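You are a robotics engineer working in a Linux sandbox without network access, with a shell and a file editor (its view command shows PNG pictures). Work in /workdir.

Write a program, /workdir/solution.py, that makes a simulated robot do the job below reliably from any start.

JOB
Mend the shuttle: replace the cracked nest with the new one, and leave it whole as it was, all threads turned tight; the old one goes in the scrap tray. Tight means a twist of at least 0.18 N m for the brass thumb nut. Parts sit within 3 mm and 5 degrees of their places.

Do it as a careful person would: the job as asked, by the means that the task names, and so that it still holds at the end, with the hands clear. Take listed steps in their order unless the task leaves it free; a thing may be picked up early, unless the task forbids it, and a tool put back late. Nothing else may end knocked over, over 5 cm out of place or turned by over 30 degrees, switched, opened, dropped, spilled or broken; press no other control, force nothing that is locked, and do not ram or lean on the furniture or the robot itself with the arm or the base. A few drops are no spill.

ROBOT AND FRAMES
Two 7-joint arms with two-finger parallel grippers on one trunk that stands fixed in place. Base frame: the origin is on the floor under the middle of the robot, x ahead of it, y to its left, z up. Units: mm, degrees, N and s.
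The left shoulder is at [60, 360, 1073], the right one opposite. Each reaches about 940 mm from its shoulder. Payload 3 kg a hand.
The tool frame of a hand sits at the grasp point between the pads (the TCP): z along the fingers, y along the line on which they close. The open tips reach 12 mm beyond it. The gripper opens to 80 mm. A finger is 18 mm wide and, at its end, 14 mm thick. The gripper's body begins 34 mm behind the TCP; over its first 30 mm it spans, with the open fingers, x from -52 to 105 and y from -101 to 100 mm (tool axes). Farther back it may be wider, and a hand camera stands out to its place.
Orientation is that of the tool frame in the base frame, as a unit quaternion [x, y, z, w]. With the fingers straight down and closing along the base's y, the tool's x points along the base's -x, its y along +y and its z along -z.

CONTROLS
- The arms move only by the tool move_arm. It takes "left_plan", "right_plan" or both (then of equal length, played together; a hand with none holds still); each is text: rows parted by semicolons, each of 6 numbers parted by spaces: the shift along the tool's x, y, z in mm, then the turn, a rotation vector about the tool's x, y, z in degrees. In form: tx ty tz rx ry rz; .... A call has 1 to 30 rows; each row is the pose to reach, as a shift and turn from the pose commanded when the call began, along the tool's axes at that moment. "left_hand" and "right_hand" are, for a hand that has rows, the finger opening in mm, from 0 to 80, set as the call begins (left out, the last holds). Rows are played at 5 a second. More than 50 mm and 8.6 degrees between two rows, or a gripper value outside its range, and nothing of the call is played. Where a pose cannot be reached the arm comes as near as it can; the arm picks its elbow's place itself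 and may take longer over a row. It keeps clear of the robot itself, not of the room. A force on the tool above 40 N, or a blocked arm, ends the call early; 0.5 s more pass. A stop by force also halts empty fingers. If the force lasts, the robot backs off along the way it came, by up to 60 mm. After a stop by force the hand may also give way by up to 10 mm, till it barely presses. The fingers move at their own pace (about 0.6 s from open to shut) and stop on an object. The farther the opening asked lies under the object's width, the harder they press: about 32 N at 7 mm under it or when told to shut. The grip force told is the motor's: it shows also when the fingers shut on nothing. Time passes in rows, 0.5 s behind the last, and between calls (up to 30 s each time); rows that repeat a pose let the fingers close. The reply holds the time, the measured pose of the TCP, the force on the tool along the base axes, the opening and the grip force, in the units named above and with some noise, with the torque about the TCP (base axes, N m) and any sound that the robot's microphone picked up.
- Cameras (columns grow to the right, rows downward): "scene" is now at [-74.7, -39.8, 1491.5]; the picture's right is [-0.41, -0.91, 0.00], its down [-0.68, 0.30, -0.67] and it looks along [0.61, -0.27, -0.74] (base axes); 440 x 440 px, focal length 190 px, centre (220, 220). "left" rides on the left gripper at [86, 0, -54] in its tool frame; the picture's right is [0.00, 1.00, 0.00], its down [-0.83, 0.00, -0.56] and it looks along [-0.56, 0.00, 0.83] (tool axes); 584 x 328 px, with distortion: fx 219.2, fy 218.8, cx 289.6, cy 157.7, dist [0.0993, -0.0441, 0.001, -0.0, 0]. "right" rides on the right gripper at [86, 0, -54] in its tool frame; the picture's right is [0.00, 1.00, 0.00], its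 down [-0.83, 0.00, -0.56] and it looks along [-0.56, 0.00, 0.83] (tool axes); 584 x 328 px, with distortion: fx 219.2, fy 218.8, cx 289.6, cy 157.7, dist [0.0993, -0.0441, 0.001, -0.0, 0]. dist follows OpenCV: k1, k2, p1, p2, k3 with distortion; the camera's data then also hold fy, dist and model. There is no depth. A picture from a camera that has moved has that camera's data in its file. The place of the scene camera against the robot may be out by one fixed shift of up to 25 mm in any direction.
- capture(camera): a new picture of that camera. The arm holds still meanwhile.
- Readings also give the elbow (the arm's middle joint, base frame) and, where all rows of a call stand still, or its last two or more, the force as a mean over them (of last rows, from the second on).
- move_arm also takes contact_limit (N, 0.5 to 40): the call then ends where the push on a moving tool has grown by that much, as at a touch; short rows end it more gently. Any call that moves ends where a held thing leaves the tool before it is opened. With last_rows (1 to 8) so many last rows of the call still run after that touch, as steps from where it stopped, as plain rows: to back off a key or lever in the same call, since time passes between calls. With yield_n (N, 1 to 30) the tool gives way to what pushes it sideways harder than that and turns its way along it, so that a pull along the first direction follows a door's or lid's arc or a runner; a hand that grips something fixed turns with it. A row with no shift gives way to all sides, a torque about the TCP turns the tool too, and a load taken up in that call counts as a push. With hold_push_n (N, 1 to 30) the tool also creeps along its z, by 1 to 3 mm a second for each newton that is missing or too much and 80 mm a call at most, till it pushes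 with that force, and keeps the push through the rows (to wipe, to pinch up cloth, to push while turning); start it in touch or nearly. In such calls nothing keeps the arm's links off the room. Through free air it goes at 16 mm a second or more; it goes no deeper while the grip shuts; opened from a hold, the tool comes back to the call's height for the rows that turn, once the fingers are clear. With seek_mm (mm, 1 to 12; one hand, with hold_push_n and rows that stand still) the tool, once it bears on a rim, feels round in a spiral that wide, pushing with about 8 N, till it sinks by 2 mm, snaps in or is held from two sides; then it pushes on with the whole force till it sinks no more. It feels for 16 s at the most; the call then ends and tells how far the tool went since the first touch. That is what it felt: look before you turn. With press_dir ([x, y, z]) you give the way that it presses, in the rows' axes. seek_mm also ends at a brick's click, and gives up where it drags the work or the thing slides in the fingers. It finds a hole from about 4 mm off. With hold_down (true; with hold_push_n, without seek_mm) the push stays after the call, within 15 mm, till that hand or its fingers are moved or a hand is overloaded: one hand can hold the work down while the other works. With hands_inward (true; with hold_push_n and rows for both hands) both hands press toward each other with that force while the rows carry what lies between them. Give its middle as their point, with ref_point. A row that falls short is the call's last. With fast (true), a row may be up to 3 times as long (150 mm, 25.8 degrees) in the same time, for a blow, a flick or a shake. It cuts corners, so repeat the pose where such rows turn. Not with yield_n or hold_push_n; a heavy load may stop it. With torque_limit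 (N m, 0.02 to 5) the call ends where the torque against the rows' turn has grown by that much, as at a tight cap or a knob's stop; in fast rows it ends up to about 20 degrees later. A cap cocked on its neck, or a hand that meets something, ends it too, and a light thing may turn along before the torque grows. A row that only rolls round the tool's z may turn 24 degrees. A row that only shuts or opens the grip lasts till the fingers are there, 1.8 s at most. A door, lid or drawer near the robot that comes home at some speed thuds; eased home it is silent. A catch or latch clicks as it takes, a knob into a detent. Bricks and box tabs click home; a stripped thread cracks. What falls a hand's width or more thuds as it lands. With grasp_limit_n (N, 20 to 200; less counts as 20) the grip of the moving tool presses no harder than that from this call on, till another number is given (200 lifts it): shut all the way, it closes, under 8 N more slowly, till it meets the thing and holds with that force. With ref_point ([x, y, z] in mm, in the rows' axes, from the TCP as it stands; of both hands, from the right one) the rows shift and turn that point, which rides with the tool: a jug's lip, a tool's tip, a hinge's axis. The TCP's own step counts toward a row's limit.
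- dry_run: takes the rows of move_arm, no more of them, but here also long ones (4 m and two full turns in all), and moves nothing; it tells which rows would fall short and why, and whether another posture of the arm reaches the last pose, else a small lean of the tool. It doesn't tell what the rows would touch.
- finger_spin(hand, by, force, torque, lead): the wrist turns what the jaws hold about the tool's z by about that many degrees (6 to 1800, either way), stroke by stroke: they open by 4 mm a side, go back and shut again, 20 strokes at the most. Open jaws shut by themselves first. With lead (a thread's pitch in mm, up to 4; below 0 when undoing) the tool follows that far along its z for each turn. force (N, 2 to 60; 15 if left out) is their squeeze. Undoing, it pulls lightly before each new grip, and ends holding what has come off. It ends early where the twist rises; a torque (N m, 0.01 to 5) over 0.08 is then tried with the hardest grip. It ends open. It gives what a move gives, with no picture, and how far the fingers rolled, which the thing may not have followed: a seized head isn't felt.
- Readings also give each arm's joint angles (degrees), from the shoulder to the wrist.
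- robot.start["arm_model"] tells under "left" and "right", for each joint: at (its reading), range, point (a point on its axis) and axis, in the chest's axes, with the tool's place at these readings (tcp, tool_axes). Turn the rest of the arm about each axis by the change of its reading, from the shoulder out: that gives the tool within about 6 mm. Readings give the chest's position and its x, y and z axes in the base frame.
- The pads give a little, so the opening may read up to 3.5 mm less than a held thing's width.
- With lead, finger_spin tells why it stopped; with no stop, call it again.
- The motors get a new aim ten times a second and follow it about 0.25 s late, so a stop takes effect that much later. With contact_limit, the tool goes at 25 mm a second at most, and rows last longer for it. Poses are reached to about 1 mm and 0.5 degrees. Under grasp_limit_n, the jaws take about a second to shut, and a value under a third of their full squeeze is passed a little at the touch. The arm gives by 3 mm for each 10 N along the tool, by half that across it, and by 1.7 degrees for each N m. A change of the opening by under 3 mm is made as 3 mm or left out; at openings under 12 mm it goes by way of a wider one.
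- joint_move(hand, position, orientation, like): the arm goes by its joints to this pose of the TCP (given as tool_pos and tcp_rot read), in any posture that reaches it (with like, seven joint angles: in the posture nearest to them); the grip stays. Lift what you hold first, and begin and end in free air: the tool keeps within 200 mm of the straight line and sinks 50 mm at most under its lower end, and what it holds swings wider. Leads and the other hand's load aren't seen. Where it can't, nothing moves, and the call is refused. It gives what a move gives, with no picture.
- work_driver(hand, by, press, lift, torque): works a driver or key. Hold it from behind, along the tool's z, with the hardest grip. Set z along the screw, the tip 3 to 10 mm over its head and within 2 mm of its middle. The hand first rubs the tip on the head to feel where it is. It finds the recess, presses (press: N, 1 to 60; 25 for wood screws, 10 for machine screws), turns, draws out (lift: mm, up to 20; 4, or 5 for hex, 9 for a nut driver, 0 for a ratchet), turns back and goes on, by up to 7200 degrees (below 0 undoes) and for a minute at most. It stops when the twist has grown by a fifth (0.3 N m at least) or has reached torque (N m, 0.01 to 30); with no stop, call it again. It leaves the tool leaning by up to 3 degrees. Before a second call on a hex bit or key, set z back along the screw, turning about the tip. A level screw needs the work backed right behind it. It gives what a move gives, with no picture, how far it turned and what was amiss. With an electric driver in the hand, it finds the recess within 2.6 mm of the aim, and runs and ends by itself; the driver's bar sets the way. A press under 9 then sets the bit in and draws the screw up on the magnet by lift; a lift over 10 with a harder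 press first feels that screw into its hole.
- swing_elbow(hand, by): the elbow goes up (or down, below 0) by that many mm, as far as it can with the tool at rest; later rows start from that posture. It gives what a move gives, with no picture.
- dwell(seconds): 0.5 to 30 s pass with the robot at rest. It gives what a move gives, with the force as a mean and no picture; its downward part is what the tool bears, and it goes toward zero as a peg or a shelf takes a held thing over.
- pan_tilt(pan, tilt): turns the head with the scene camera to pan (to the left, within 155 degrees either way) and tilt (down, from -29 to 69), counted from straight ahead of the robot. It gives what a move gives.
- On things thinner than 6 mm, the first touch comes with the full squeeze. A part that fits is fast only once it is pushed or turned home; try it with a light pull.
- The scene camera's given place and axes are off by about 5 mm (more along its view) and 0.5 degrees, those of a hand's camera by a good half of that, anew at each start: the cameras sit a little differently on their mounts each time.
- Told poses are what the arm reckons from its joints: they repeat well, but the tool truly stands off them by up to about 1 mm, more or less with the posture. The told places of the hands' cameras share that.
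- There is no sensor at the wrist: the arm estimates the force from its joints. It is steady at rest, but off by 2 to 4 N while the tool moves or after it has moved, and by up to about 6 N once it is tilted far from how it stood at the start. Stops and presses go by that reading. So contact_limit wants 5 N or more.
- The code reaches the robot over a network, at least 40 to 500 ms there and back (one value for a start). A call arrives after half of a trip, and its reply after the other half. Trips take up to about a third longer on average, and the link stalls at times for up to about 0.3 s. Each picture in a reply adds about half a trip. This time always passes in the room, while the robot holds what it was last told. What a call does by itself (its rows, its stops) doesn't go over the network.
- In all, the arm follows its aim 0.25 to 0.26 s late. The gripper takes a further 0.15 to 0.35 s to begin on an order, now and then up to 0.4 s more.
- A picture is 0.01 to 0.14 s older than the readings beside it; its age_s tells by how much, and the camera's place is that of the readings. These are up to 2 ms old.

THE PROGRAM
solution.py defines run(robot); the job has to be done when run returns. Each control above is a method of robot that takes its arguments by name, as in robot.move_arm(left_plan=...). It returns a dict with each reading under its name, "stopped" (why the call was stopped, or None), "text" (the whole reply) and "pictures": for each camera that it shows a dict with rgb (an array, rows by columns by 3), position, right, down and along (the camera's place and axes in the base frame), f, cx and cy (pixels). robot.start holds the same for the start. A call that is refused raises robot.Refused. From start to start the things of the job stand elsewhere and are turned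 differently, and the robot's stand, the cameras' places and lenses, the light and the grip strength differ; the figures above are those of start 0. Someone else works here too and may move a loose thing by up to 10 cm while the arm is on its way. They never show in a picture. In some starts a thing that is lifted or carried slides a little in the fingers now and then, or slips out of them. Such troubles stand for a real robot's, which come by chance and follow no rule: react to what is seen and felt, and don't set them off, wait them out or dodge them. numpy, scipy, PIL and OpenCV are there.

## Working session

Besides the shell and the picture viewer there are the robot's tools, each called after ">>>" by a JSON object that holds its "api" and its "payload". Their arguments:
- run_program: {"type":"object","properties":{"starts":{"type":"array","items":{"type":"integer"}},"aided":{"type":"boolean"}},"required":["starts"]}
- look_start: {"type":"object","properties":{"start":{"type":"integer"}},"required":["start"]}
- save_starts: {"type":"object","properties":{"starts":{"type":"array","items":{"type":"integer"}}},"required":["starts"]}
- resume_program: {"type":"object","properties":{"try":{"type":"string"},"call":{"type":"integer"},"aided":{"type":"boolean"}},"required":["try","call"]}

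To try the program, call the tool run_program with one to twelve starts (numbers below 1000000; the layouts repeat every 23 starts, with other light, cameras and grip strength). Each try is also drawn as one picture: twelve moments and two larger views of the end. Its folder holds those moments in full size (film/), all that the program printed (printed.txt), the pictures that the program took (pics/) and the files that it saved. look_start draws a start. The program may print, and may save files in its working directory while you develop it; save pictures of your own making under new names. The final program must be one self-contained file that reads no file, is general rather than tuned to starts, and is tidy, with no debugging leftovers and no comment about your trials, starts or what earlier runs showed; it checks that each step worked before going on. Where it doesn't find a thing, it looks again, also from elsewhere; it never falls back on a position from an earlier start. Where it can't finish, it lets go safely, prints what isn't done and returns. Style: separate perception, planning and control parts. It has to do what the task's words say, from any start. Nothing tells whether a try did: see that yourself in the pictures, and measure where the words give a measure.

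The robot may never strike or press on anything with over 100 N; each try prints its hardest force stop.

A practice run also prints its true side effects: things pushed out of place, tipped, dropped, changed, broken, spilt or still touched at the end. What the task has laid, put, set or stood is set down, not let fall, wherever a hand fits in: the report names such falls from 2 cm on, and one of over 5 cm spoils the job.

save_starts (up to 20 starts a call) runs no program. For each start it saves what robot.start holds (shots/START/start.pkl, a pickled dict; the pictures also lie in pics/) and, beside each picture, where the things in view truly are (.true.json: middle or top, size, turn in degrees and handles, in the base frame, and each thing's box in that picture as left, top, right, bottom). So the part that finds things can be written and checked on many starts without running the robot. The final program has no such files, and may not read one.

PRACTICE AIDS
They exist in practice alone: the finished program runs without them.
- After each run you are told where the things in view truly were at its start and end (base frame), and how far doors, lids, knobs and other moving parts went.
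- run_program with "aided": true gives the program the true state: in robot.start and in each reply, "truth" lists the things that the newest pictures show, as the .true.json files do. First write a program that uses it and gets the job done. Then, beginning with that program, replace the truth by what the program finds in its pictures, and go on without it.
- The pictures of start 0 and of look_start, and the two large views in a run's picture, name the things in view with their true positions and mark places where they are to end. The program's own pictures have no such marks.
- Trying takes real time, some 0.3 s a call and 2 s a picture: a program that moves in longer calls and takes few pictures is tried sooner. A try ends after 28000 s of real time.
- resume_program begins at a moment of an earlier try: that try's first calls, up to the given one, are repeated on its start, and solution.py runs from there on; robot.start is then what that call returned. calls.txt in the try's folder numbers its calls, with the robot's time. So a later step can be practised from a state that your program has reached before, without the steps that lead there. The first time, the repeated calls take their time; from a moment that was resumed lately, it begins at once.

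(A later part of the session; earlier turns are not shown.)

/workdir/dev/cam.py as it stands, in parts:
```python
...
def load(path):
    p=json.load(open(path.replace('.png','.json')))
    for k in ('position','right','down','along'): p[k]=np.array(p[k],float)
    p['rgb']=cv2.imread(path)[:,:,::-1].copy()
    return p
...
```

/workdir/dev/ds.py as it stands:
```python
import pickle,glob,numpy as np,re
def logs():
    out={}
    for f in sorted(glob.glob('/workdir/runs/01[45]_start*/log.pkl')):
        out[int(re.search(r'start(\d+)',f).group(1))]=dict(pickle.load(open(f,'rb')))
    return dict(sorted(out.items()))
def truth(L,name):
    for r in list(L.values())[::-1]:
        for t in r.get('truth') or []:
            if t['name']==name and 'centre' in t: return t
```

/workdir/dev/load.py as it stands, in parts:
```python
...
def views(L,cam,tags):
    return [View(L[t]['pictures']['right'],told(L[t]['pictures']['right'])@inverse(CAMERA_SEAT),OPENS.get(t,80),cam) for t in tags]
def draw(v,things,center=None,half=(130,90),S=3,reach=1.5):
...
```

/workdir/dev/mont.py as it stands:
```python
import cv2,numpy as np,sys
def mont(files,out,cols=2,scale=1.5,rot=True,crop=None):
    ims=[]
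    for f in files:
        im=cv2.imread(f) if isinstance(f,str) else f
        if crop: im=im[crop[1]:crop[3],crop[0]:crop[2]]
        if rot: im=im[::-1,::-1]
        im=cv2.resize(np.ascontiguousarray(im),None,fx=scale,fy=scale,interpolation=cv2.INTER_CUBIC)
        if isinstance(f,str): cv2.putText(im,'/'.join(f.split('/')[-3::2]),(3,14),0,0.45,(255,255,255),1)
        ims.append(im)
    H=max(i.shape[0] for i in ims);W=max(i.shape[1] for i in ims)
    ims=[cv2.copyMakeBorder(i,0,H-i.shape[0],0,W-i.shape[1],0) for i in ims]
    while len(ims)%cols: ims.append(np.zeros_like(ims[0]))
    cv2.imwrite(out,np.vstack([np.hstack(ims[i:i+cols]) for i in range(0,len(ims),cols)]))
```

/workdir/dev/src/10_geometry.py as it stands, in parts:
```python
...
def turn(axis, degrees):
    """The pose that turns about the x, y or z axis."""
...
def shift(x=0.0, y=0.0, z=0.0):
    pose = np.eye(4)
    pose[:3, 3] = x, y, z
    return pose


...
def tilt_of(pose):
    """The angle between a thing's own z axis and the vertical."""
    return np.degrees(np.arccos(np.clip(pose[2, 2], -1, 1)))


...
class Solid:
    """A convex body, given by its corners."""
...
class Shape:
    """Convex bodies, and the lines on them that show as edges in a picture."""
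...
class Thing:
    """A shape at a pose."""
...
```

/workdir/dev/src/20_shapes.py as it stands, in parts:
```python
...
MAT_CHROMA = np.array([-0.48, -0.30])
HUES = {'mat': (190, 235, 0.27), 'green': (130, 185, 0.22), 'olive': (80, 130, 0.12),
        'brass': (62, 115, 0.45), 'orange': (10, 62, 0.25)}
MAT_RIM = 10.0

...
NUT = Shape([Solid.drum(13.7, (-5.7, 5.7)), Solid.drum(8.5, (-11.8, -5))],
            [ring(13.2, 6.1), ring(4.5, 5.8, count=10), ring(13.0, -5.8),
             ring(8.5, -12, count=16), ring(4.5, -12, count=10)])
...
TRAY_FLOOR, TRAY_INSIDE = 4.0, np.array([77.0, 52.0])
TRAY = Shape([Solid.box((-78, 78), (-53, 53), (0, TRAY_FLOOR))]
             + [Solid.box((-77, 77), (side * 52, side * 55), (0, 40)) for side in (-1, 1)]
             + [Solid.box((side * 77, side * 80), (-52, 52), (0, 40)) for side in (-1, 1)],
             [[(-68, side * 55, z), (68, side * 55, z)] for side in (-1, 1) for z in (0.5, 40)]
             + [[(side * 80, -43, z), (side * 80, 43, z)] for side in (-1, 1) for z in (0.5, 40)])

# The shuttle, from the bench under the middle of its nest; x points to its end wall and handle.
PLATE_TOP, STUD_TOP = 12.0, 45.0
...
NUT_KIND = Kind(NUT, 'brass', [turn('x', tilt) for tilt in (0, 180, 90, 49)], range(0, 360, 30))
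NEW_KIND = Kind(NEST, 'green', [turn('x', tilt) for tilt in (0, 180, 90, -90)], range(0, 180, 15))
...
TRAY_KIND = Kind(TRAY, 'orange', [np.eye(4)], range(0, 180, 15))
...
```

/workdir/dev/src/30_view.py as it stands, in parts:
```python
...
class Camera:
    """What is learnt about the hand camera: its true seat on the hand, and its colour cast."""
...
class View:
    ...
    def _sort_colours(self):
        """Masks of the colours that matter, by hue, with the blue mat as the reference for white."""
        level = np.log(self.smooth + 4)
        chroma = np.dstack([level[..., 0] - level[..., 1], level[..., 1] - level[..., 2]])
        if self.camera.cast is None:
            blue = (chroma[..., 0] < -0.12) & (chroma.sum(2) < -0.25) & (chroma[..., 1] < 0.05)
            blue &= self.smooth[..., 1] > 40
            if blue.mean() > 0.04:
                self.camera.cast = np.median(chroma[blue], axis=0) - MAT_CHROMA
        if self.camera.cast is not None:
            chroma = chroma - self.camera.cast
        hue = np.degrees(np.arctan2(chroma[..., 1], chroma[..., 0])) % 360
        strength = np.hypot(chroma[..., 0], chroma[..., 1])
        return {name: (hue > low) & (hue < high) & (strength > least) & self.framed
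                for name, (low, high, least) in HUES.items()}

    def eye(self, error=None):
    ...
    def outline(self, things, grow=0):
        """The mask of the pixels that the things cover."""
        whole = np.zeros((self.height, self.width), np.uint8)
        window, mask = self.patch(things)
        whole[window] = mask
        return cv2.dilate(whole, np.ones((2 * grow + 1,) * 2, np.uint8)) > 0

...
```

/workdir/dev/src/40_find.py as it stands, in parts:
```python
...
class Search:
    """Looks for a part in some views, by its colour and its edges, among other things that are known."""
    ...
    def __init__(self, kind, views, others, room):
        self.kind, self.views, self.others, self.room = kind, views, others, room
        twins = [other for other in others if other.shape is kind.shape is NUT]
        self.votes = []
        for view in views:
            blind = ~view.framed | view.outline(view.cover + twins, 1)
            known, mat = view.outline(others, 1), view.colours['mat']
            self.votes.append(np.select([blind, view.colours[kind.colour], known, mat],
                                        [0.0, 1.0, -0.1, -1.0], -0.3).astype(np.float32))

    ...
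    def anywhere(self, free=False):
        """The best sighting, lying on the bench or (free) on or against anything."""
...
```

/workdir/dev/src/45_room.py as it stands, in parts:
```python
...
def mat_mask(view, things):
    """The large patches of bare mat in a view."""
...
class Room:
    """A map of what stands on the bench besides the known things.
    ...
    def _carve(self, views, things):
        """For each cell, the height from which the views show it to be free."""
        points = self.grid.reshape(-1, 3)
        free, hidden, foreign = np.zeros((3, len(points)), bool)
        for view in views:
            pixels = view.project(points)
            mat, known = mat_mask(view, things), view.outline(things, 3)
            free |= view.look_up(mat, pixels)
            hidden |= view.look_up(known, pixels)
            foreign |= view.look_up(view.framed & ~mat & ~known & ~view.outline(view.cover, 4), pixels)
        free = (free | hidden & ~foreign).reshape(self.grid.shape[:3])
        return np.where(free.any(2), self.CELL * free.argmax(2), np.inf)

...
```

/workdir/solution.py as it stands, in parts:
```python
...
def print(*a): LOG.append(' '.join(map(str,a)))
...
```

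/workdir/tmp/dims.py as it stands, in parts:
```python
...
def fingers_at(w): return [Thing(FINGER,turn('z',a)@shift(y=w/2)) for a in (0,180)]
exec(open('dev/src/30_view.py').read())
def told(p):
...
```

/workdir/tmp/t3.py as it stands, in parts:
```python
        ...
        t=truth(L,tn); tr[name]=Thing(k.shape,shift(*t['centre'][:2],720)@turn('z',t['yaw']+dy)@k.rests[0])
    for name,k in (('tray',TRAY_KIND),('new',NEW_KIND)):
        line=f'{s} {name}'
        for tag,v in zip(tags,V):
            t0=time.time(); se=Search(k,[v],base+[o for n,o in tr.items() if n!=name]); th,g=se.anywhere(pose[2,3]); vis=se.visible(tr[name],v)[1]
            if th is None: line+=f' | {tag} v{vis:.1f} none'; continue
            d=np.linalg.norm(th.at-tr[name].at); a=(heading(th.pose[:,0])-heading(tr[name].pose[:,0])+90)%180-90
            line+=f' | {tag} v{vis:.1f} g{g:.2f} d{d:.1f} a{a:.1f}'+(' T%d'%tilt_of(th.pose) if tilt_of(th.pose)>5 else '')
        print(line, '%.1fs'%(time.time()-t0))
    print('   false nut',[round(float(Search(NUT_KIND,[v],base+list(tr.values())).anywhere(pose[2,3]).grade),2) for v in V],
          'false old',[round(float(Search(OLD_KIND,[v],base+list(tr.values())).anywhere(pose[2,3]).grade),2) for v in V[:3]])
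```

View /workdir/tmp/m0.png

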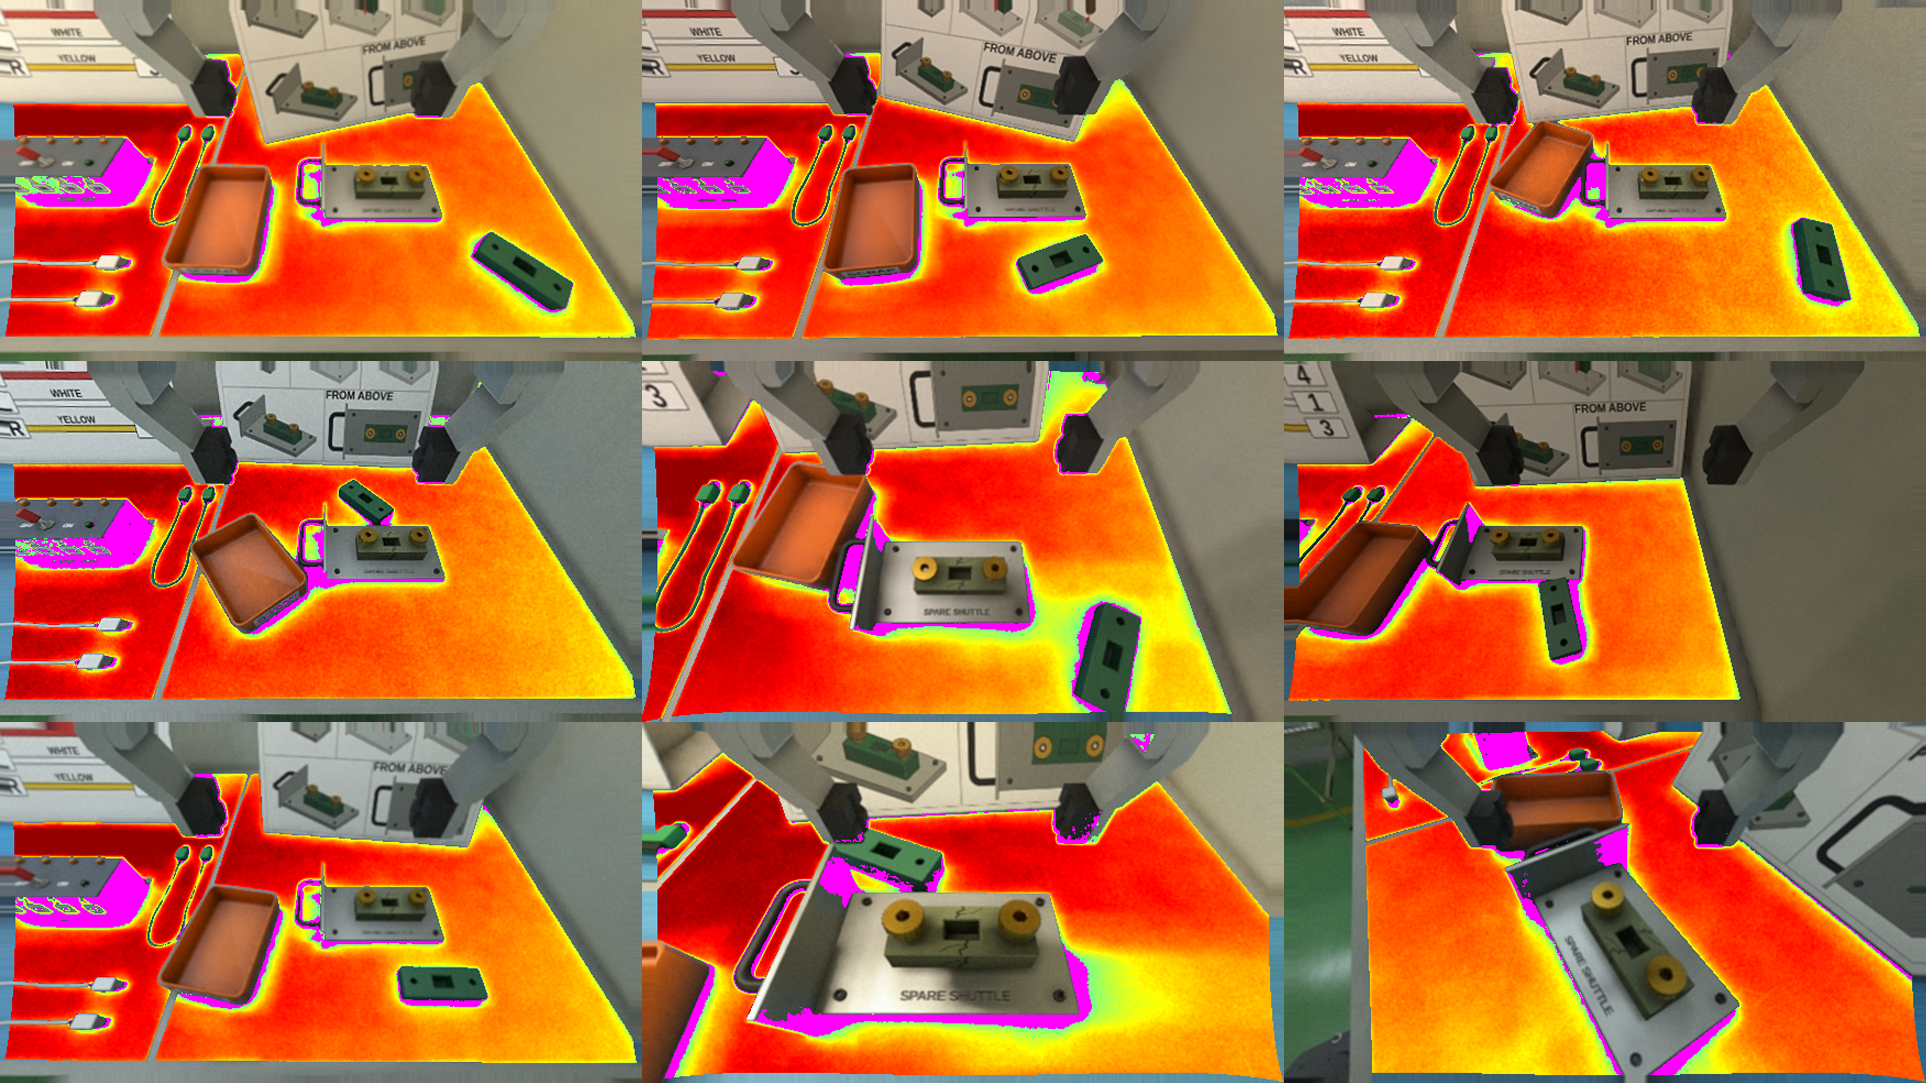

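```bash
cd /workdir && python3 - <<'E'
s=open('dev/src/30_view.py').read()
s=s.replace('''        return {name: (hue > low) & (hue < high) & (strength > least) & self.framed
                for name, (low, high, least) in HUES.items()}
''','''        masks = {name: (hue > low) & (hue < high) & (strength > least) & self.framed
                 for name, (low, high, least) in HUES.items()}
        blues = self.smooth[..., 2]
        masks['mat'] = masks['blue'] & (blues > 0.62 * np.median(blues[masks['blue']] if masks['blue'].any() else 0))
        return masks
''')
open('dev/src/30_view.py','w').write(s)
s=open('dev/src/20_shapes.py').read().replace("HUES = {'mat':","HUES = {'blue':").replace("MAT_RIM = 10.0","MAT_RIM = 14.0")
open('dev/src/20_shapes.py','w').write(s)
s=open('dev/src/45_room.py').read()
s=s.replace('''            mat, known = mat_mask(view, things), view.outline(things, 3)
''','''            mat = mat_mask(view, things)
            known = view.outline(things, 3) | view.outline(things, 14) & view.colours['blue']
''').replace("< 16","< 20")
open('dev/src/45_room.py','w').write(s)
s=open('tmp/t3.py').read()
s=s.replace("ims=[]","R=pickle.load(open('tmp/rooms.pkl','rb'))").replace("    tr={}","    tr={}; room=Room.__new__(Room); room.__dict__=R[s][0]").replace("if n!=name])","if n!=name],room)").replace("anywhere(pose[2,3])","anywhere()").replace("list(tr.values()))","list(tr.values()),room)").replace("base+list(tr.values()),room).anywhere().grade),2) for v in V[:3]","base[:1]+list(tr.values()),room).anywhere().grade),2) for v in V[:4]")
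open('tmp/t3.py','w').write(s)
E
python3 tmp/t5.py | cut -c1-100; python3 tmp/t3.py
```

```text
0 wall [  0.     1.     0.   537.34] gap at true wall [-3.4, -2.2, -1.4] [np.True_, np.True_] 3.2s {
1 wall [  0.    1.    0.  537.1] gap at true wall [-3.5, -1.7, -0.7] [np.True_, np.True_] 3.5s {'nam
3 wall [  0.     1.     0.   586.04] gap at true wall [-4.6, -2.8, -1.8] [np.True_, np.True_] 3.3s {
4 wall [  0.     1.     0.   586.29] gap at true wall [-4.3, -2.4, -1.2] [np.True_, np.True_] 3.0s {
6 wall [  0.     1.     0.   586.28] gap at true wall [-4.4, -2.6, -1.6] [np.True_, np.True_] 2.6s {
9 wall [  0.     1.     0.   537.89] gap at true wall [-2.8, -1.0, 0.0] [np.True_, np.True_] 2.4s {'
10 wall [  0.     1.     0.   537.32] gap at true wall [-3.4, -2.0, -1.2] [np.True_, np.True_] 2.5s 
11 wall [  0.01   1.     0.   535.16] gap at true wall [-5.3, -2.7, -1.1] [np.True_, np.True_] 2.5s 
12 wall [  0.     1.     0.   537.85] gap at true wall [-2.9, -1.4, -0.5] [np.True_, np.True_] 2.7s 
15 wall [  0.     1.     0.   536.98] gap at true wall [-3.8, -2.5, -1.7] [np.True_, np.True_] 3.1s 
17 wall [  0.01   1.     0.   536.98] gap at true wall [-3.5, -0.7, 0.9] [np.True_, np.True_] 3.6s {
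19 wall [  0.   1.   0. 537.] gap at true wall [-3.9, -3.5, -3.3] [np.True_, np.True_] 3.2s {'name':
0 tray | s1 v1.0 g0.69 d1.2 a1.1 | s2 v0.9 g0.73 d2.0 a-2.4 | s3 v1.0 g0.74 d1.2 a-0.8 | sh0 v0.3 g0.85 d4.8 a-0.4 | sh60 v0.8 g0.81 d3.9 a-2.8 | new v0.0 none | tray v1.0 g0.83 d1.9 a-0.4 0.1s
0 new | s1 v1.0 g0.96 d0.5 a0.5 | s2 v1.0 g0.95 d0.3 a0.5 | s3 v0.7 g0.93 d0.3 a0.7 | sh0 v0.0 g0.00 d557.2 a-62.5 | sh60 v0.0 g0.37 d576.6 a23.0 | new v1.0 g0.92 d0.9 a0.4 | tray v0.0 g0.18 d705.5 a6.7 T90 0.2s
   false nut [0.0, 0.39, 0.0, 0.75, 0.5, 0.0, 0.53] false old [0.82, 0.81, 0.75, 0.55]
1 tray | s1 v1.0 g0.77 d2.4 a-0.4 | s2 v1.0 g0.75 d1.8 a-0.5 | s3 v0.8 g0.75 d2.2 a-0.4 | sh0 v0.4 g0.59 d7.3 a-0.0 | sh60 v0.8 g0.89 d3.3 a-0.3 | new v0.0 none | tray v1.0 g0.94 d1.6 a-0.3 0.2s
1 new | s1 v1.0 g0.96 d0.8 a-0.1 | s2 v1.0 g0.96 d0.8 a-0.0 | s3 v1.0 g0.97 d1.0 a-0.0 | sh0 v1.0 g0.96 d1.0 a0.1 | sh60 v0.5 g0.96 d0.9 a-0.1 | new v1.0 g0.93 d1.1 a0.0 | tray v0.3 g0.63 d8.0 a16.0 0.2s
   false nut [0.0, 0.32, 0.2, 0.0, 0.36, 0.0, 0.17] false old [0.81, 0.8, 0.75, 0.65]
3 tray | s1 v1.0 g0.76 d2.4 a0.4 | s2 v1.0 g0.74 d3.6 a-1.0 | s3 v1.0 g0.76 d3.1 a0.5 | sh0 v0.4 g0.76 d6.0 a1.0 | sh60 v0.8 g0.88 d8.2 a0.4 | new v0.6 g0.83 d8.5 a0.1 | tray v1.0 g0.82 d3.2 a0.6 0.1s
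3 new | s1 v1.0 g0.90 d1.9 a-0.4 | s2 v1.0 g0.94 d1.1 a-0.4 | s3 v0.9 g0.92 d1.3 a-0.2 | sh0 v0.0 g0.00 d43.3 a87.8 | sh60 v0.7 g0.88 d1.7 a-0.5 | new v1.0 g0.97 d0.9 a-0.4 | tray v0.0 g0.09 d663.5 a-42.6 0.2s
   false nut [0.0, 0.0, 0.44, 0.0, 0.3, 0.0, 0.7] false old [0.83, 0.81, 0.79, 0.63]
4 tray | s1 v1.0 g0.70 d1.3 a0.7 | s2 v0.8 g0.74 d5.2 a0.3 | s3 v0.7 g0.65 d2.9 a-1.8 | sh0 v0.1 g0.00 d43.4 a79.2 | sh60 v0.8 g0.84 d6.9 a0.6 | new v0.3 g0.00 d219.1 a-80.6 | tray v1.0 g0.75 d1.3 a0.3 0.1s
4 new | s1 v1.0 g0.95 d0.7 a-0.5 | s2 v1.0 g0.96 d0.9 a-0.6 | s3 v1.0 g0.93 d0.5 a-0.4 | sh0 v0.9 g0.95 d0.4 a-0.3 | sh60 v1.0 g0.95 d0.5 a-0.2 | new v0.9 g0.92 d0.2 a-0.5 | tray v0.2 g0.57 d38.6 a86.3 T90 0.2s
   false nut [0.0, 0.0, 0.0, 0.0, 0.44, 0.21, 0.42] false old [0.83, 0.82, 0.74, 0.65]
6 tray | s1 v1.0 g0.76 d1.0 a-0.8 | s2 v1.0 g0.80 d1.2 a-1.0 | s3 v1.0 g0.78 d0.6 a-0.2 | sh0 v0.4 g0.82 d4.4 a-0.5 | sh60 v0.8 g0.82 d3.7 a-0.9 | new v0.4 g0.95 d5.3 a-1.1 | tray v1.0 g0.95 d0.6 a-0.4 0.1s
6 new | s1 v1.0 g0.97 d1.0 a-0.4 | s2 v1.0 g0.91 d1.4 a-0.2 | s3 v0.8 g0.85 d1.1 a-0.7 | sh0 v0.3 g0.56 d17.2 a-2.7 | sh60 v0.3 g0.65 d10.1 a0.3 | new v1.0 g0.88 d1.1 a-0.4 | tray v0.0 none 0.1s
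   false nut [0.1, 0.17, 0.37, 0.21, 0.36, 0.0, 0.18] false old [0.83, 0.81, 0.77, 0.59]
9 tray | s1 v1.0 g0.84 d2.1 a-0.4 | s2 v1.0 g0.67 d3.5 a-1.0 | s3 v0.8 g0.71 d1.8 a-0.2 | sh0 v0.3 g0.49 d36.9 a66.3 | sh60 v0.8 g0.92 d1.9 a-0.3 | new v0.0 none | tray v1.0 g0.93 d1.3 a-0.3 0.1s
9 new | s1 v1.0 g0.96 d0.4 a0.2 | s2 v1.0 g0.93 d0.9 a0.3 | s3 v1.0 g0.95 d0.5 a0.3 | sh0 v0.2 g0.17 d215.9 a-81.6 T90 | sh60 v0.0 g0.38 d613.7 a40.5 | new v1.0 g0.93 d0.4 a0.2 | tray v0.0 g0.17 d801.1 a29.2 T90 0.2s
   false nut [0.26, 0.39, 0.0, 0.74, 0.0, 0.0, 0.52] false old [0.8, 0.78, 0.78, 0.65]
10 tray | s1 v1.0 g0.81 d2.3 a-0.2 | s2 v0.9 g0.87 d2.1 a-0.5 | s3 v1.0 g0.86 d1.6 a0.1 | sh0 v0.7 g0.84 d1.6 a-1.3 | sh60 v0.7 g0.89 d1.6 a0.1 | new v0.1 g0.43 d137.0 a-13.1 | tray v1.0 g0.81 d2.2 a-0.0 0.1s
10 new | s1 v1.0 g0.97 d0.8 a-0.3 | s2 v1.0 g0.96 d0.8 a-0.4 | s3 v0.8 g0.96 d0.8 a-0.2 | sh0 v0.2 g0.74 d589.0 a-81.5 | sh60 v0.0 none | new v1.0 g0.93 d0.5 a-0.3 | tray v0.0 g0.00 d474.3 a56.0 0.1s
   false nut [0.0, 0.4, 0.53, 0.49, 0.58, 0.0, 0.22] false old [0.83, 0.81, 0.78, 0.71]
11 tray | s1 v1.0 g0.76 d3.0 a-0.2 | s2 v0.9 g0.88 d1.4 a0.1 | s3 v1.0 g0.83 d1.4 a0.2 | sh0 v0.6 g0.75 d3.2 a-2.2 | sh60 v0.7 g0.81 d0.8 a0.3 | new v0.0 g0.00 d25.1 a72.0 | tray v1.0 g0.86 d3.8 a0.2 0.1s
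11 new | s1 v1.0 g0.94 d1.7 a0.1 | s2 v1.0 g0.93 d1.0 a0.1 | s3 v1.0 g0.94 d1.5 a0.3 | sh0 v0.7 g0.91 d1.5 a0.0 | sh60 v0.0 g0.47 d486.5 a21.8 | new v1.0 g0.91 d1.0 a0.1 | tray v0.0 g0.00 d561.9 a-10.7 0.2s
   false nut [0.0, 0.34, 0.45, 0.42, 0.0, 0.0, 0.27] false old [0.79, 0.78, 0.79, 0.61]
12 tray | s1 v1.0 g0.74 d3.6 a-1.2 | s2 v0.9 g0.85 d4.0 a-0.6 | s3 v0.9 g0.77 d3.7 a-0.3 | sh0 v0.7 g0.77 d9.4 a-0.4 | sh60 v0.8 g0.87 d0.6 a-0.6 | new v0.3 g0.47 d74.1 a58.6 | tray v1.0 g0.80 d6.6 a-0.2 0.1s
12 new | s1 v1.0 g0.95 d0.8 a-0.0 | s2 v1.0 g0.93 d0.8 a-0.1 | s3 v1.0 g0.96 d0.4 a0.0 | sh0 v0.5 g0.91 d1.1 a-0.3 | sh60 v0.0 g0.56 d503.0 a-81.8 | new v1.0 g0.91 d0.9 a-0.1 | tray v0.0 g0.19 d526.0 a64.0 0.2s
   false nut [0.0, 0.0, 0.0, 0.0, 0.0, 0.0, 0.0] false old [0.82, 0.79, 0.78, 0.65]
15 tray | s1 v1.0 g0.88 d1.0 a0.2 | s2 v1.0 g0.78 d2.0 a0.1 | s3 v1.0 g0.81 d2.5 a0.2 | sh0 v0.5 g0.45 d9.1 a1.3 | sh60 v0.7 g0.78 d4.9 a2.2 | new v0.4 g0.84 d4.2 a0.2 | tray v1.0 g0.95 d0.9 a0.1 0.1s
15 new | s1 v1.0 g0.97 d0.9 a0.1 | s2 v1.0 g0.97 d1.3 a0.4 | s3 v1.0 g0.97 d0.9 a0.3 | sh0 v1.0 g0.97 d1.3 a0.3 | sh60 v1.0 g0.90 d1.2 a0.2 | new v1.0 g0.97 d1.1 a0.2 | tray v0.8 g0.97 d0.8 a0.3 0.3s
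   false nut [0.29, 0.24, 0.0, 0.0, 0.0, 0.0, 0.3] false old [0.82, 0.79, 0.84, 0.69]
17 tray | s1 v1.0 g0.86 d1.7 a-0.1 | s2 v1.0 g0.67 d2.0 a-2.3 | s3 v0.7 g0.80 d3.3 a0.1 | sh0 v0.2 g0.56 d53.3 a53.1 | sh60 v0.8 g0.48 d9.6 a-54.0 | new v0.0 g0.00 d114.8 a40.0 | tray v1.0 g0.95 d1.5 a0.2 0.1s
17 new | s1 v1.0 g0.95 d2.5 a-0.7 | s2 v1.0 g0.95 d2.1 a-0.5 | s3 v1.0 g0.96 d2.1 a-0.3 | sh0 v0.8 g0.94 d2.5 a-0.3 | sh60 v1.0 g0.91 d1.6 a-0.4 | new v1.0 g0.94 d2.3 a-0.3 | tray v1.0 g0.94 d3.2 a-0.2 0.2s
   false nut [0.0, 0.0, 0.0, 0.0, 0.0, 0.0, 0.0] false old [0.8, 0.8, 0.72, 0.66]
19 tray | s1 v1.0 g0.80 d1.9 a0.3 | s2 v0.9 g0.79 d3.4 a-0.5 | s3 v0.9 g0.72 d3.8 a0.3 | sh0 v0.3 g0.71 d40.7 a85.3 | sh60 v0.8 g0.82 d8.0 a0.3 | new v0.4 g0.91 d7.9 a-0.7 | tray v1.0 g0.88 d2.1 a0.2 0.1s
19 new | s1 v1.0 g0.90 d2.0 a0.3 | s2 v1.0 g0.92 d2.3 a0.3 | s3 v1.0 g0.89 d2.5 a0.4 | sh0 v0.0 g0.00 d501.2 a-19.4 | sh60 v0.3 g0.96 d2.7 a-0.0 | new v1.0 g0.96 d2.1 a0.1 | tray v0.0 g0.00 d690.7 a-13.5 0.2s
   false nut [0.31, 0.28, 0.48, 0.49, 0.0, 0.0, 0.68] false old [0.81, 0.8, 0.79, 0.65]
```

View /workdir/tmp/m0.png

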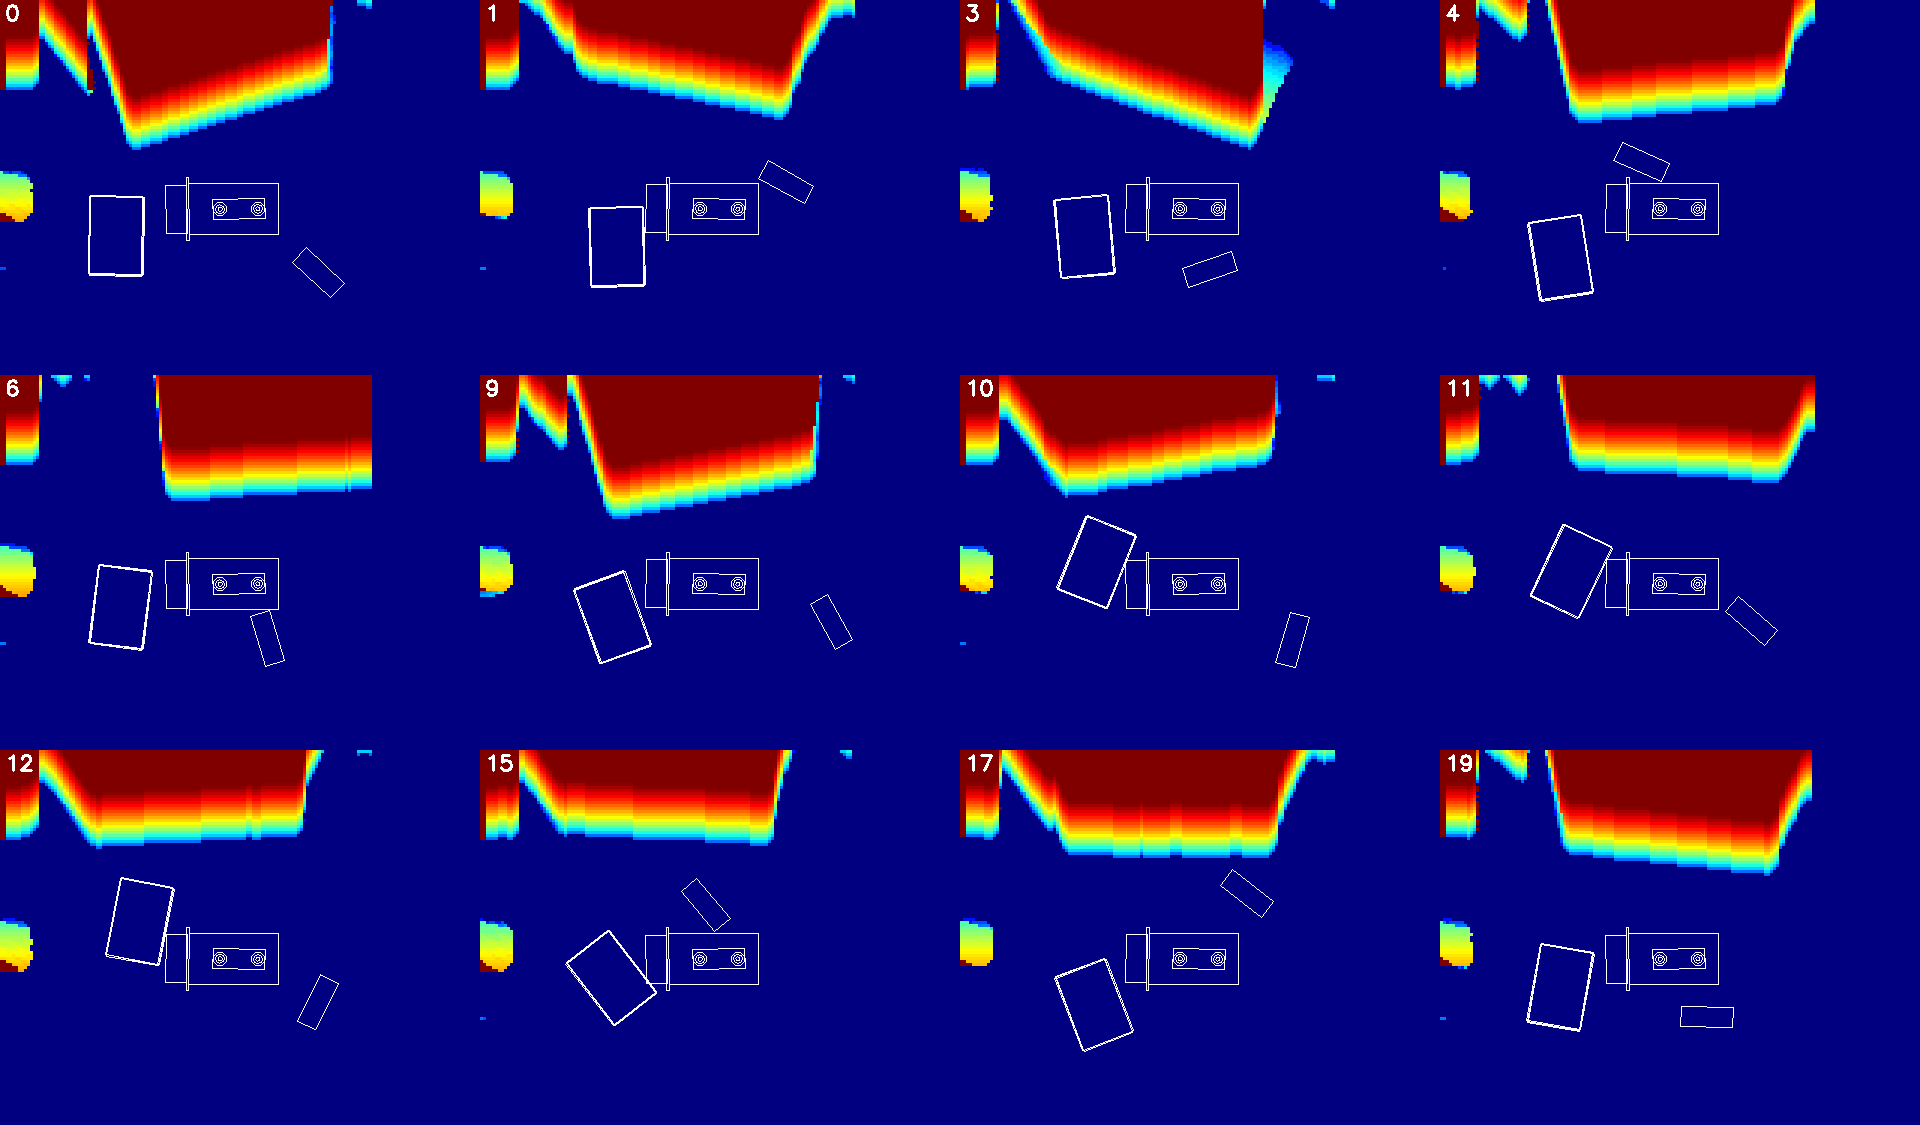

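```bash
cd /workdir && cat > tmp/t7.py <<'E'
exec(open('dev/load.py').read())
LL=logs(); S=pickle.load(open('tmp/shuttles.pkl','rb'))
ims=[]
for s,tag in ((0,'tray'),(12,'tray'),(3,'s3'),(17,'sh60'),(15,'tray'),(11,'s1')):
    L=LL[s]; cam=Camera(); cam.error,cam.cast,pose=S[s]; v=views(L,cam,[tag])[0]
    t=truth(L,'scrap tray'); th=Thing(TRAY,shift(*t['centre'][:2],720)@turn('z',t['yaw']+90))
    ims.append(draw(v,[th],th.at+[0,0,20],(110,100),3))
mont(ims,'tmp/m0.png',cols=3,scale=1,rot=False)
E
python3 tmp/t7.py
```

```text
(no output)
```

View /workdir/tmp/m0.png

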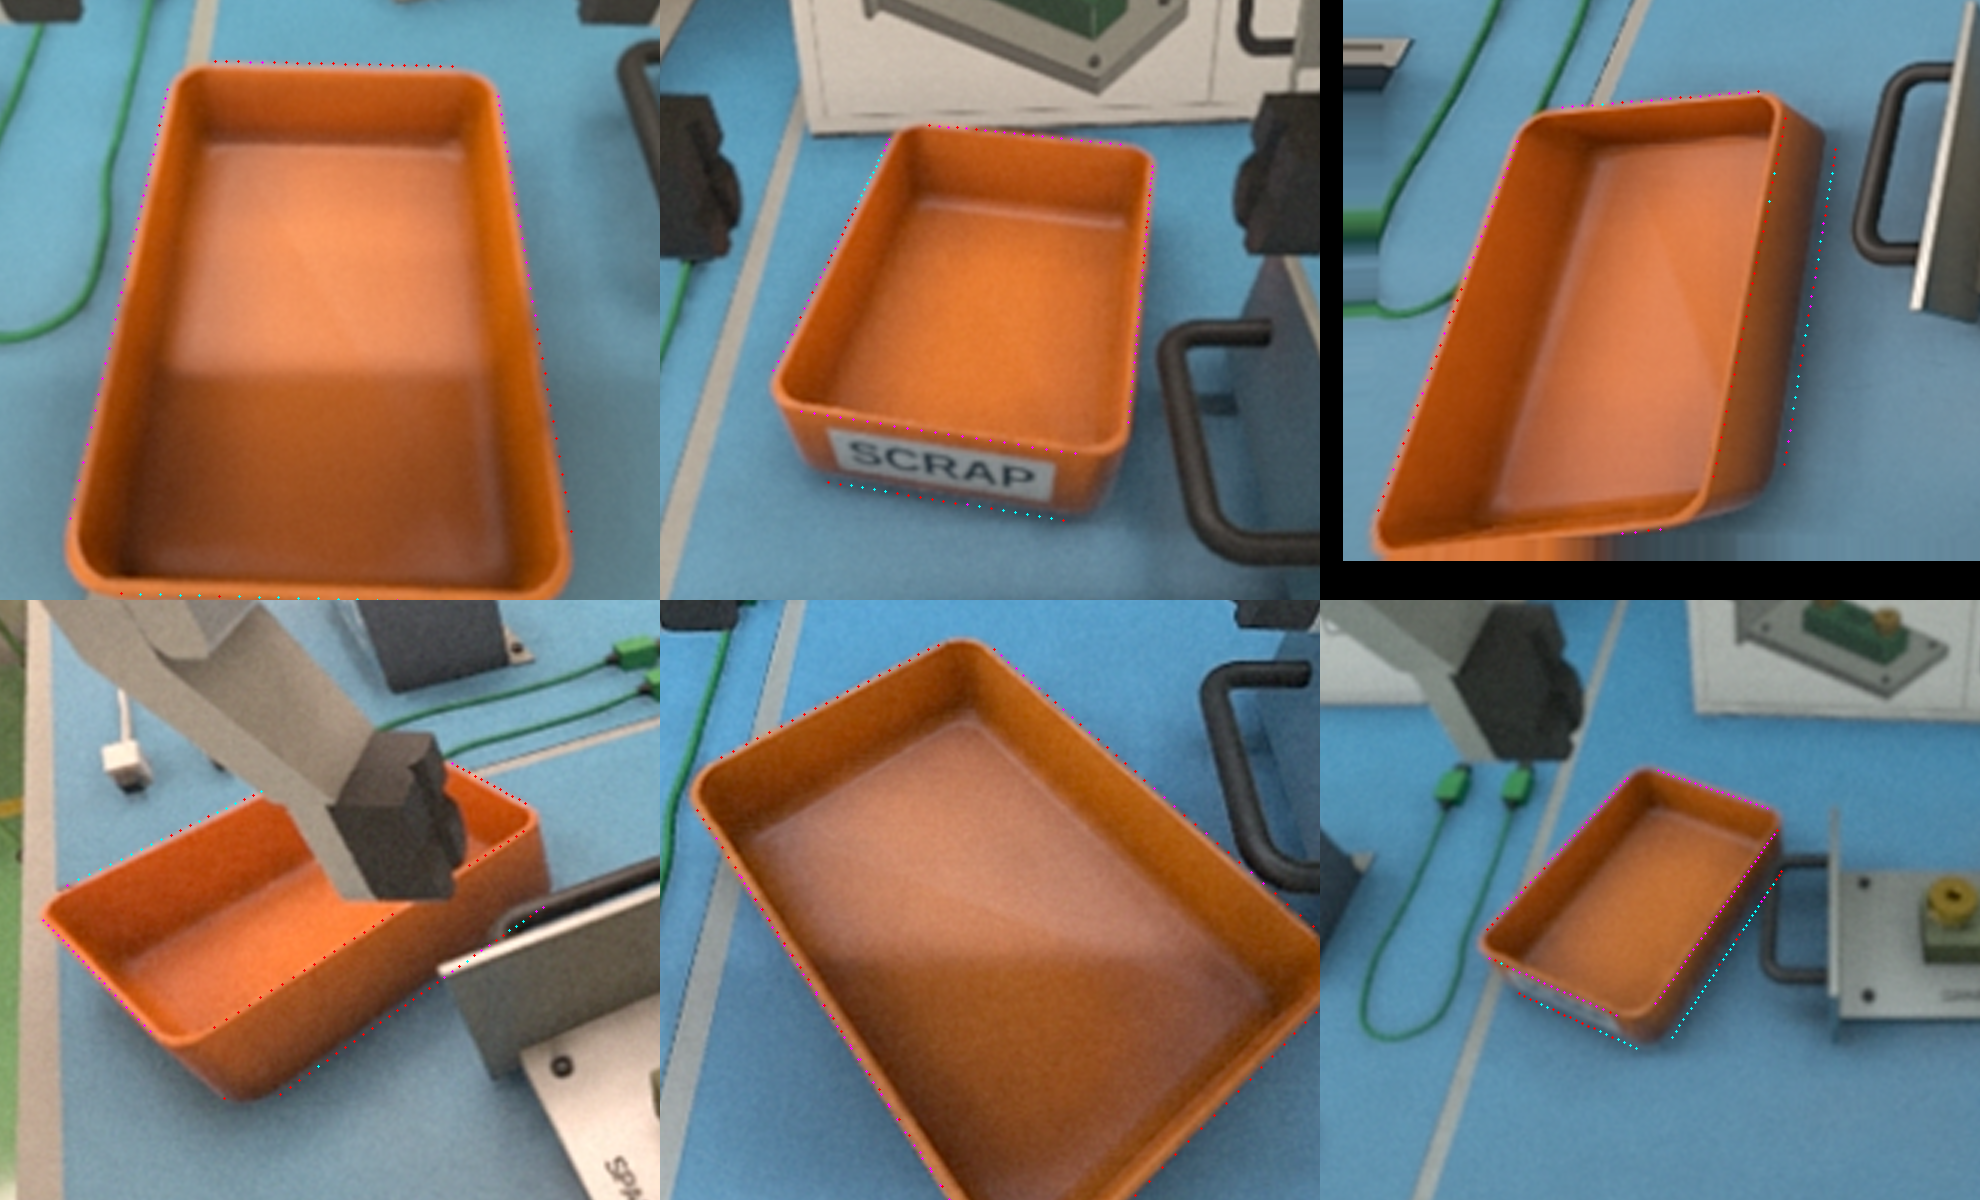

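```bash
cd /workdir && python3 - <<'E'
s=open('dev/src/20_shapes.py').read()
a=s.index('TRAY = Shape'); b=s.index('# The shuttle, from')
s=s[:a]+'''TRAY = Shape([Solid.box((-75, 75), (-50, 50), (0, TRAY_FLOOR))]
             + [Solid([(x, side * y, z) for x in (-73, 73) for y, z in ((49, 1), (52, 1), (52, 40), (54.5, 40))])
                for side in (-1, 1)]
             + [Solid([(side * x, y, z) for y in (-48, 48) for x, z in ((74, 1), (77, 1), (77, 40), (79.5, 40))])
                for side in (-1, 1)],
             [[(-68, side * 54.3, 39.6), (68, side * 54.3, 39.6)] for side in (-1, 1)]
             + [[(side * 79.3, -43, 39.6), (side * 79.3, 43, 39.6)] for side in (-1, 1)])

'''+s[b:]
s=s.replace("'orange': (10, 62, 0.25)","'orange': (5, 75, 0.25)")
open('dev/src/20_shapes.py','w').write(s)
s=open('dev/src/40_find.py').read()
s=s.replace("twins = [other for other in others if other.shape is kind.shape is NUT]","alike = [other for other in others if kind.shape is NUT and other.shape in (NUT, TRAY)]").replace("view.cover + twins","view.cover + alike")
open('dev/src/40_find.py','w').write(s)
s=open('tmp/t3.py').read()
s=s[:s.index("    print('   false nut'")]+'''    for tag,v in zip(tags,V):
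        th,g=Search(NUT_KIND,[v],base+list(tr.values()),room).anywhere()
        if g>.45: print('    false nut',tag,round(g,2),th.at,round(tilt_of(th.pose)))
'''
s=s.replace("(('tray',TRAY_KIND),('new',NEW_KIND))","(('tray',TRAY_KIND),)")
open('tmp/t3.py','w').write(s)
E
python3 tmp/t3.py; sed -n '/def run/,$p' runs/007_start0/solution.py | head -120; ls runs/007_start0/pics runs/009_start0/pics runs/006_start0/pics | grep png | tr '\n' ' '
```

```text
0 tray | s1 v1.0 g0.89 d3.0 a1.1 | s2 v0.9 g0.97 d2.8 a-0.9 | s3 v1.0 g0.97 d1.7 a-0.4 | sh0 v0.3 g0.84 d1.6 a2.7 | sh60 v0.8 g0.94 d1.7 a-0.6 | new v0.0 g0.00 d263.2 a19.3 | tray v1.0 g0.97 d2.2 a-0.4 0.1s
    false nut sh0 0.75 [1141.57 -417.01  734.33] 49
    false nut tray 0.53 [1159.21 -502.68  731.96] 0
1 tray | s1 v1.0 g0.97 d1.8 a-0.2 | s2 v1.0 g0.96 d1.2 a-0.3 | s3 v0.7 g0.97 d1.9 a-0.3 | sh0 v0.4 g0.43 d34.7 a-83.0 | sh60 v0.8 g0.99 d1.2 a-0.3 | new v0.0 g0.00 d105.5 a61.0 | tray v1.0 g0.92 d1.2 a-0.4 0.2s
3 tray | s1 v1.0 g0.97 d1.3 a0.6 | s2 v1.0 g0.99 d1.7 a0.5 | s3 v1.0 g0.98 d2.4 a0.7 | sh0 v0.4 g0.83 d1.9 a2.3 | sh60 v0.9 g0.49 d4.3 a-37.5 | new v0.6 g0.88 d4.1 a2.3 | tray v1.0 g0.94 d1.8 a0.5 0.2s
    false nut tray 0.7 [1039.46 -468.98  731.49] 0
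4 tray | s1 v1.0 g0.96 d1.4 a0.3 | s2 v0.9 g0.97 d1.2 a0.2 | s3 v0.6 g0.99 d1.4 a0.2 | sh0 v0.1 g0.00 d222.9 a56.1 | sh60 v0.8 g0.48 d44.2 a-78.9 | new v0.3 g0.71 d39.0 a85.8 | tray v1.0 g0.83 d2.0 a-0.3 0.2s
6 tray | s1 v1.0 g0.96 d1.1 a-0.3 | s2 v1.0 g0.97 d1.1 a-0.3 | s3 v1.0 g0.89 d0.7 a0.1 | sh0 v0.4 g0.99 d0.6 a-0.3 | sh60 v0.8 g0.56 d5.2 a51.2 | new v0.4 g0.77 d1.5 a2.3 | tray v1.0 g0.94 d2.1 a-0.4 0.2s
9 tray | s1 v1.0 g0.95 d1.5 a-0.2 | s2 v1.0 g0.98 d0.7 a-0.1 | s3 v0.8 g0.96 d1.2 a-0.3 | sh0 v0.3 g0.99 d0.8 a-0.2 | sh60 v0.9 g0.98 d1.1 a-0.4 | new v0.0 none | tray v1.0 g0.90 d1.2 a-0.3 0.2s
    false nut sh0 0.74 [1097.97 -431.36  734.21] 49
    false nut tray 0.52 [1127.29 -510.8   725.81] 180
10 tray | s1 v1.0 g0.91 d2.8 a-0.0 | s2 v0.9 g0.95 d1.3 a-0.0 | s3 v1.0 g0.93 d1.9 a0.1 | sh0 v0.7 g0.93 d0.7 a0.1 | sh60 v0.7 g0.93 d1.2 a-0.0 | new v0.1 g0.00 d18.1 a-74.2 | tray v1.0 g0.91 d1.9 a0.2 0.2s
11 tray | s1 v1.0 g0.96 d1.3 a0.0 | s2 v0.9 g0.97 d0.6 a0.1 | s3 v1.0 g0.92 d0.6 a0.1 | sh0 v0.6 g0.43 d8.9 a42.8 | sh60 v0.6 g0.94 d1.6 a0.4 | new v0.0 g0.00 d24.9 a-86.6 | tray v1.0 g0.90 d2.0 a0.2 0.1s
12 tray | s1 v1.0 g0.93 d2.2 a-0.5 | s2 v0.9 g0.93 d2.7 a-0.5 | s3 v0.9 g0.95 d2.9 a-0.1 | sh0 v0.8 g0.91 d2.9 a-0.0 | sh60 v0.9 g0.91 d1.9 a-0.4 | new v0.3 g0.31 d40.5 a47.0 | tray v1.0 g0.94 d1.9 a-0.3 0.2s
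15 tray | s1 v1.0 g0.92 d1.8 a0.2 | s2 v1.0 g0.95 d0.7 a0.1 | s3 v1.0 g0.96 d1.1 a0.1 | sh0 v0.4 g0.65 d3.6 a6.5 | sh60 v0.8 g0.93 d1.9 a1.2 | new v0.4 g0.84 d3.1 a0.2 | tray v1.0 g0.90 d1.6 a0.0 0.2s
17 tray | s1 v1.0 g0.98 d2.8 a0.2 | s2 v1.0 g0.97 d1.6 a-0.0 | s3 v0.7 g0.93 d2.3 a-0.0 | sh0 v0.2 g0.53 d51.3 a52.2 | sh60 v0.8 g0.58 d9.2 a-6.7 | new v0.0 g0.03 d329.2 a-20.0 | tray v1.0 g0.92 d2.2 a0.2 0.2s
19 tray | s1 v1.0 g0.97 d1.4 a0.4 | s2 v0.9 g0.99 d2.8 a0.2 | s3 v0.9 g0.97 d3.1 a0.2 | sh0 v0.3 g0.98 d37.3 a89.8 | sh60 v0.8 g0.93 d3.0 a0.3 | new v0.4 g0.94 d6.8 a-0.4 | tray v1.0 g0.92 d1.7 a0.3 0.1s
    false nut tray 0.68 [1079.14 -501.04  733.59] 90
def run(robot):
    a=Arm(robot,'right'); l=Arm(robot,'left'); k=Kin(robot.start,'right')
    l.go([480,300,1050])
    a.last=l.last
    a.go([700,-260,900],down_rot(0)); a.show()
    q,e=ik(k,a.pos,a.rot,a.last['right_joint angles'],-15); print(q,e)
    a.last=robot.joint_move(hand='right',position=list(a.pos),orientation=list(a.rot.as_quat()),like=list(q)); a.show('jm'); print(extra(a.last))
    undo(a,[770,-283],[660,-280])
    undo(a,[770,-207],[660,-200])
    a.go([770,-245,830],down_rot(90),width=56); a.show(); a.cap()
    a.go([770,-245,748],contact_limit=8); a.show(); a.cap()
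    raw(a,[Z],0,'grip'); a.cap()
    a.go([770,-245,790],contact_limit=15); a.show('lift'); a.cap(); print(truth(a.last2,'cracked'))
    a.go([770,-245,815]); a.cap()
    a.go([716,0,815],down_rot(0)); a.show(); a.cap()
    a.go([716,0,750]); a.cap()
    a.go([716,0,730],contact_limit=6,step=2); a.show('down')
    raw(a,[Z],52,'open'); a.cap(); print(truth(a.last2,'cracked'))
    a.go([716,0,830]); a.cap()
    a.go([642,-404,830],down_rot(47),width=64); a.show(); a.cap()
    a.go([642,-404,736],contact_limit=8); a.show(); a.cap()
    raw(a,[Z],0,'grip'); a.cap()
    a.go([642,-404,790]); a.cap(); print(truth(a.last2,'new'))
    a.go([770,-245,795],down_rot(90)); a.show(); a.cap(); print(truth(a.last2,'new'))
    a.go([770,-245,786],down_rot(90)); a.show(); a.cap(); print(truth(a.last2,'new'))
104_right.png 106_right.png 108_right.png 110_right.png 112_right.png 114_right.png 116_right.png 118_right.png 120_right.png 122_right.png 000_left.png 000_right.png 000_scene.png 049_right.png 056_right.png 058_right.png 061_right.png 063_right.png 065_right.png 067_right.png 070_right.png 115_right.png 122_right.png 124_right.png 126_right.png 128_right.png 130_right.png 132_right.png 135_right.png 138_right.png 141_right.png 143_right.png 145_right.png 147_right.png 149_right.png 151_right.png 155_right.png 157_right.png 159_right.png 161_right.png 164_right.png 166_right.png 168_right.png 170_right.png 183_right.png 187_right.png 189_right.png 191_right.png 194_right.png 196_right.png 199_right.png 201_right.png 203_right.png 205_right.png 
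```

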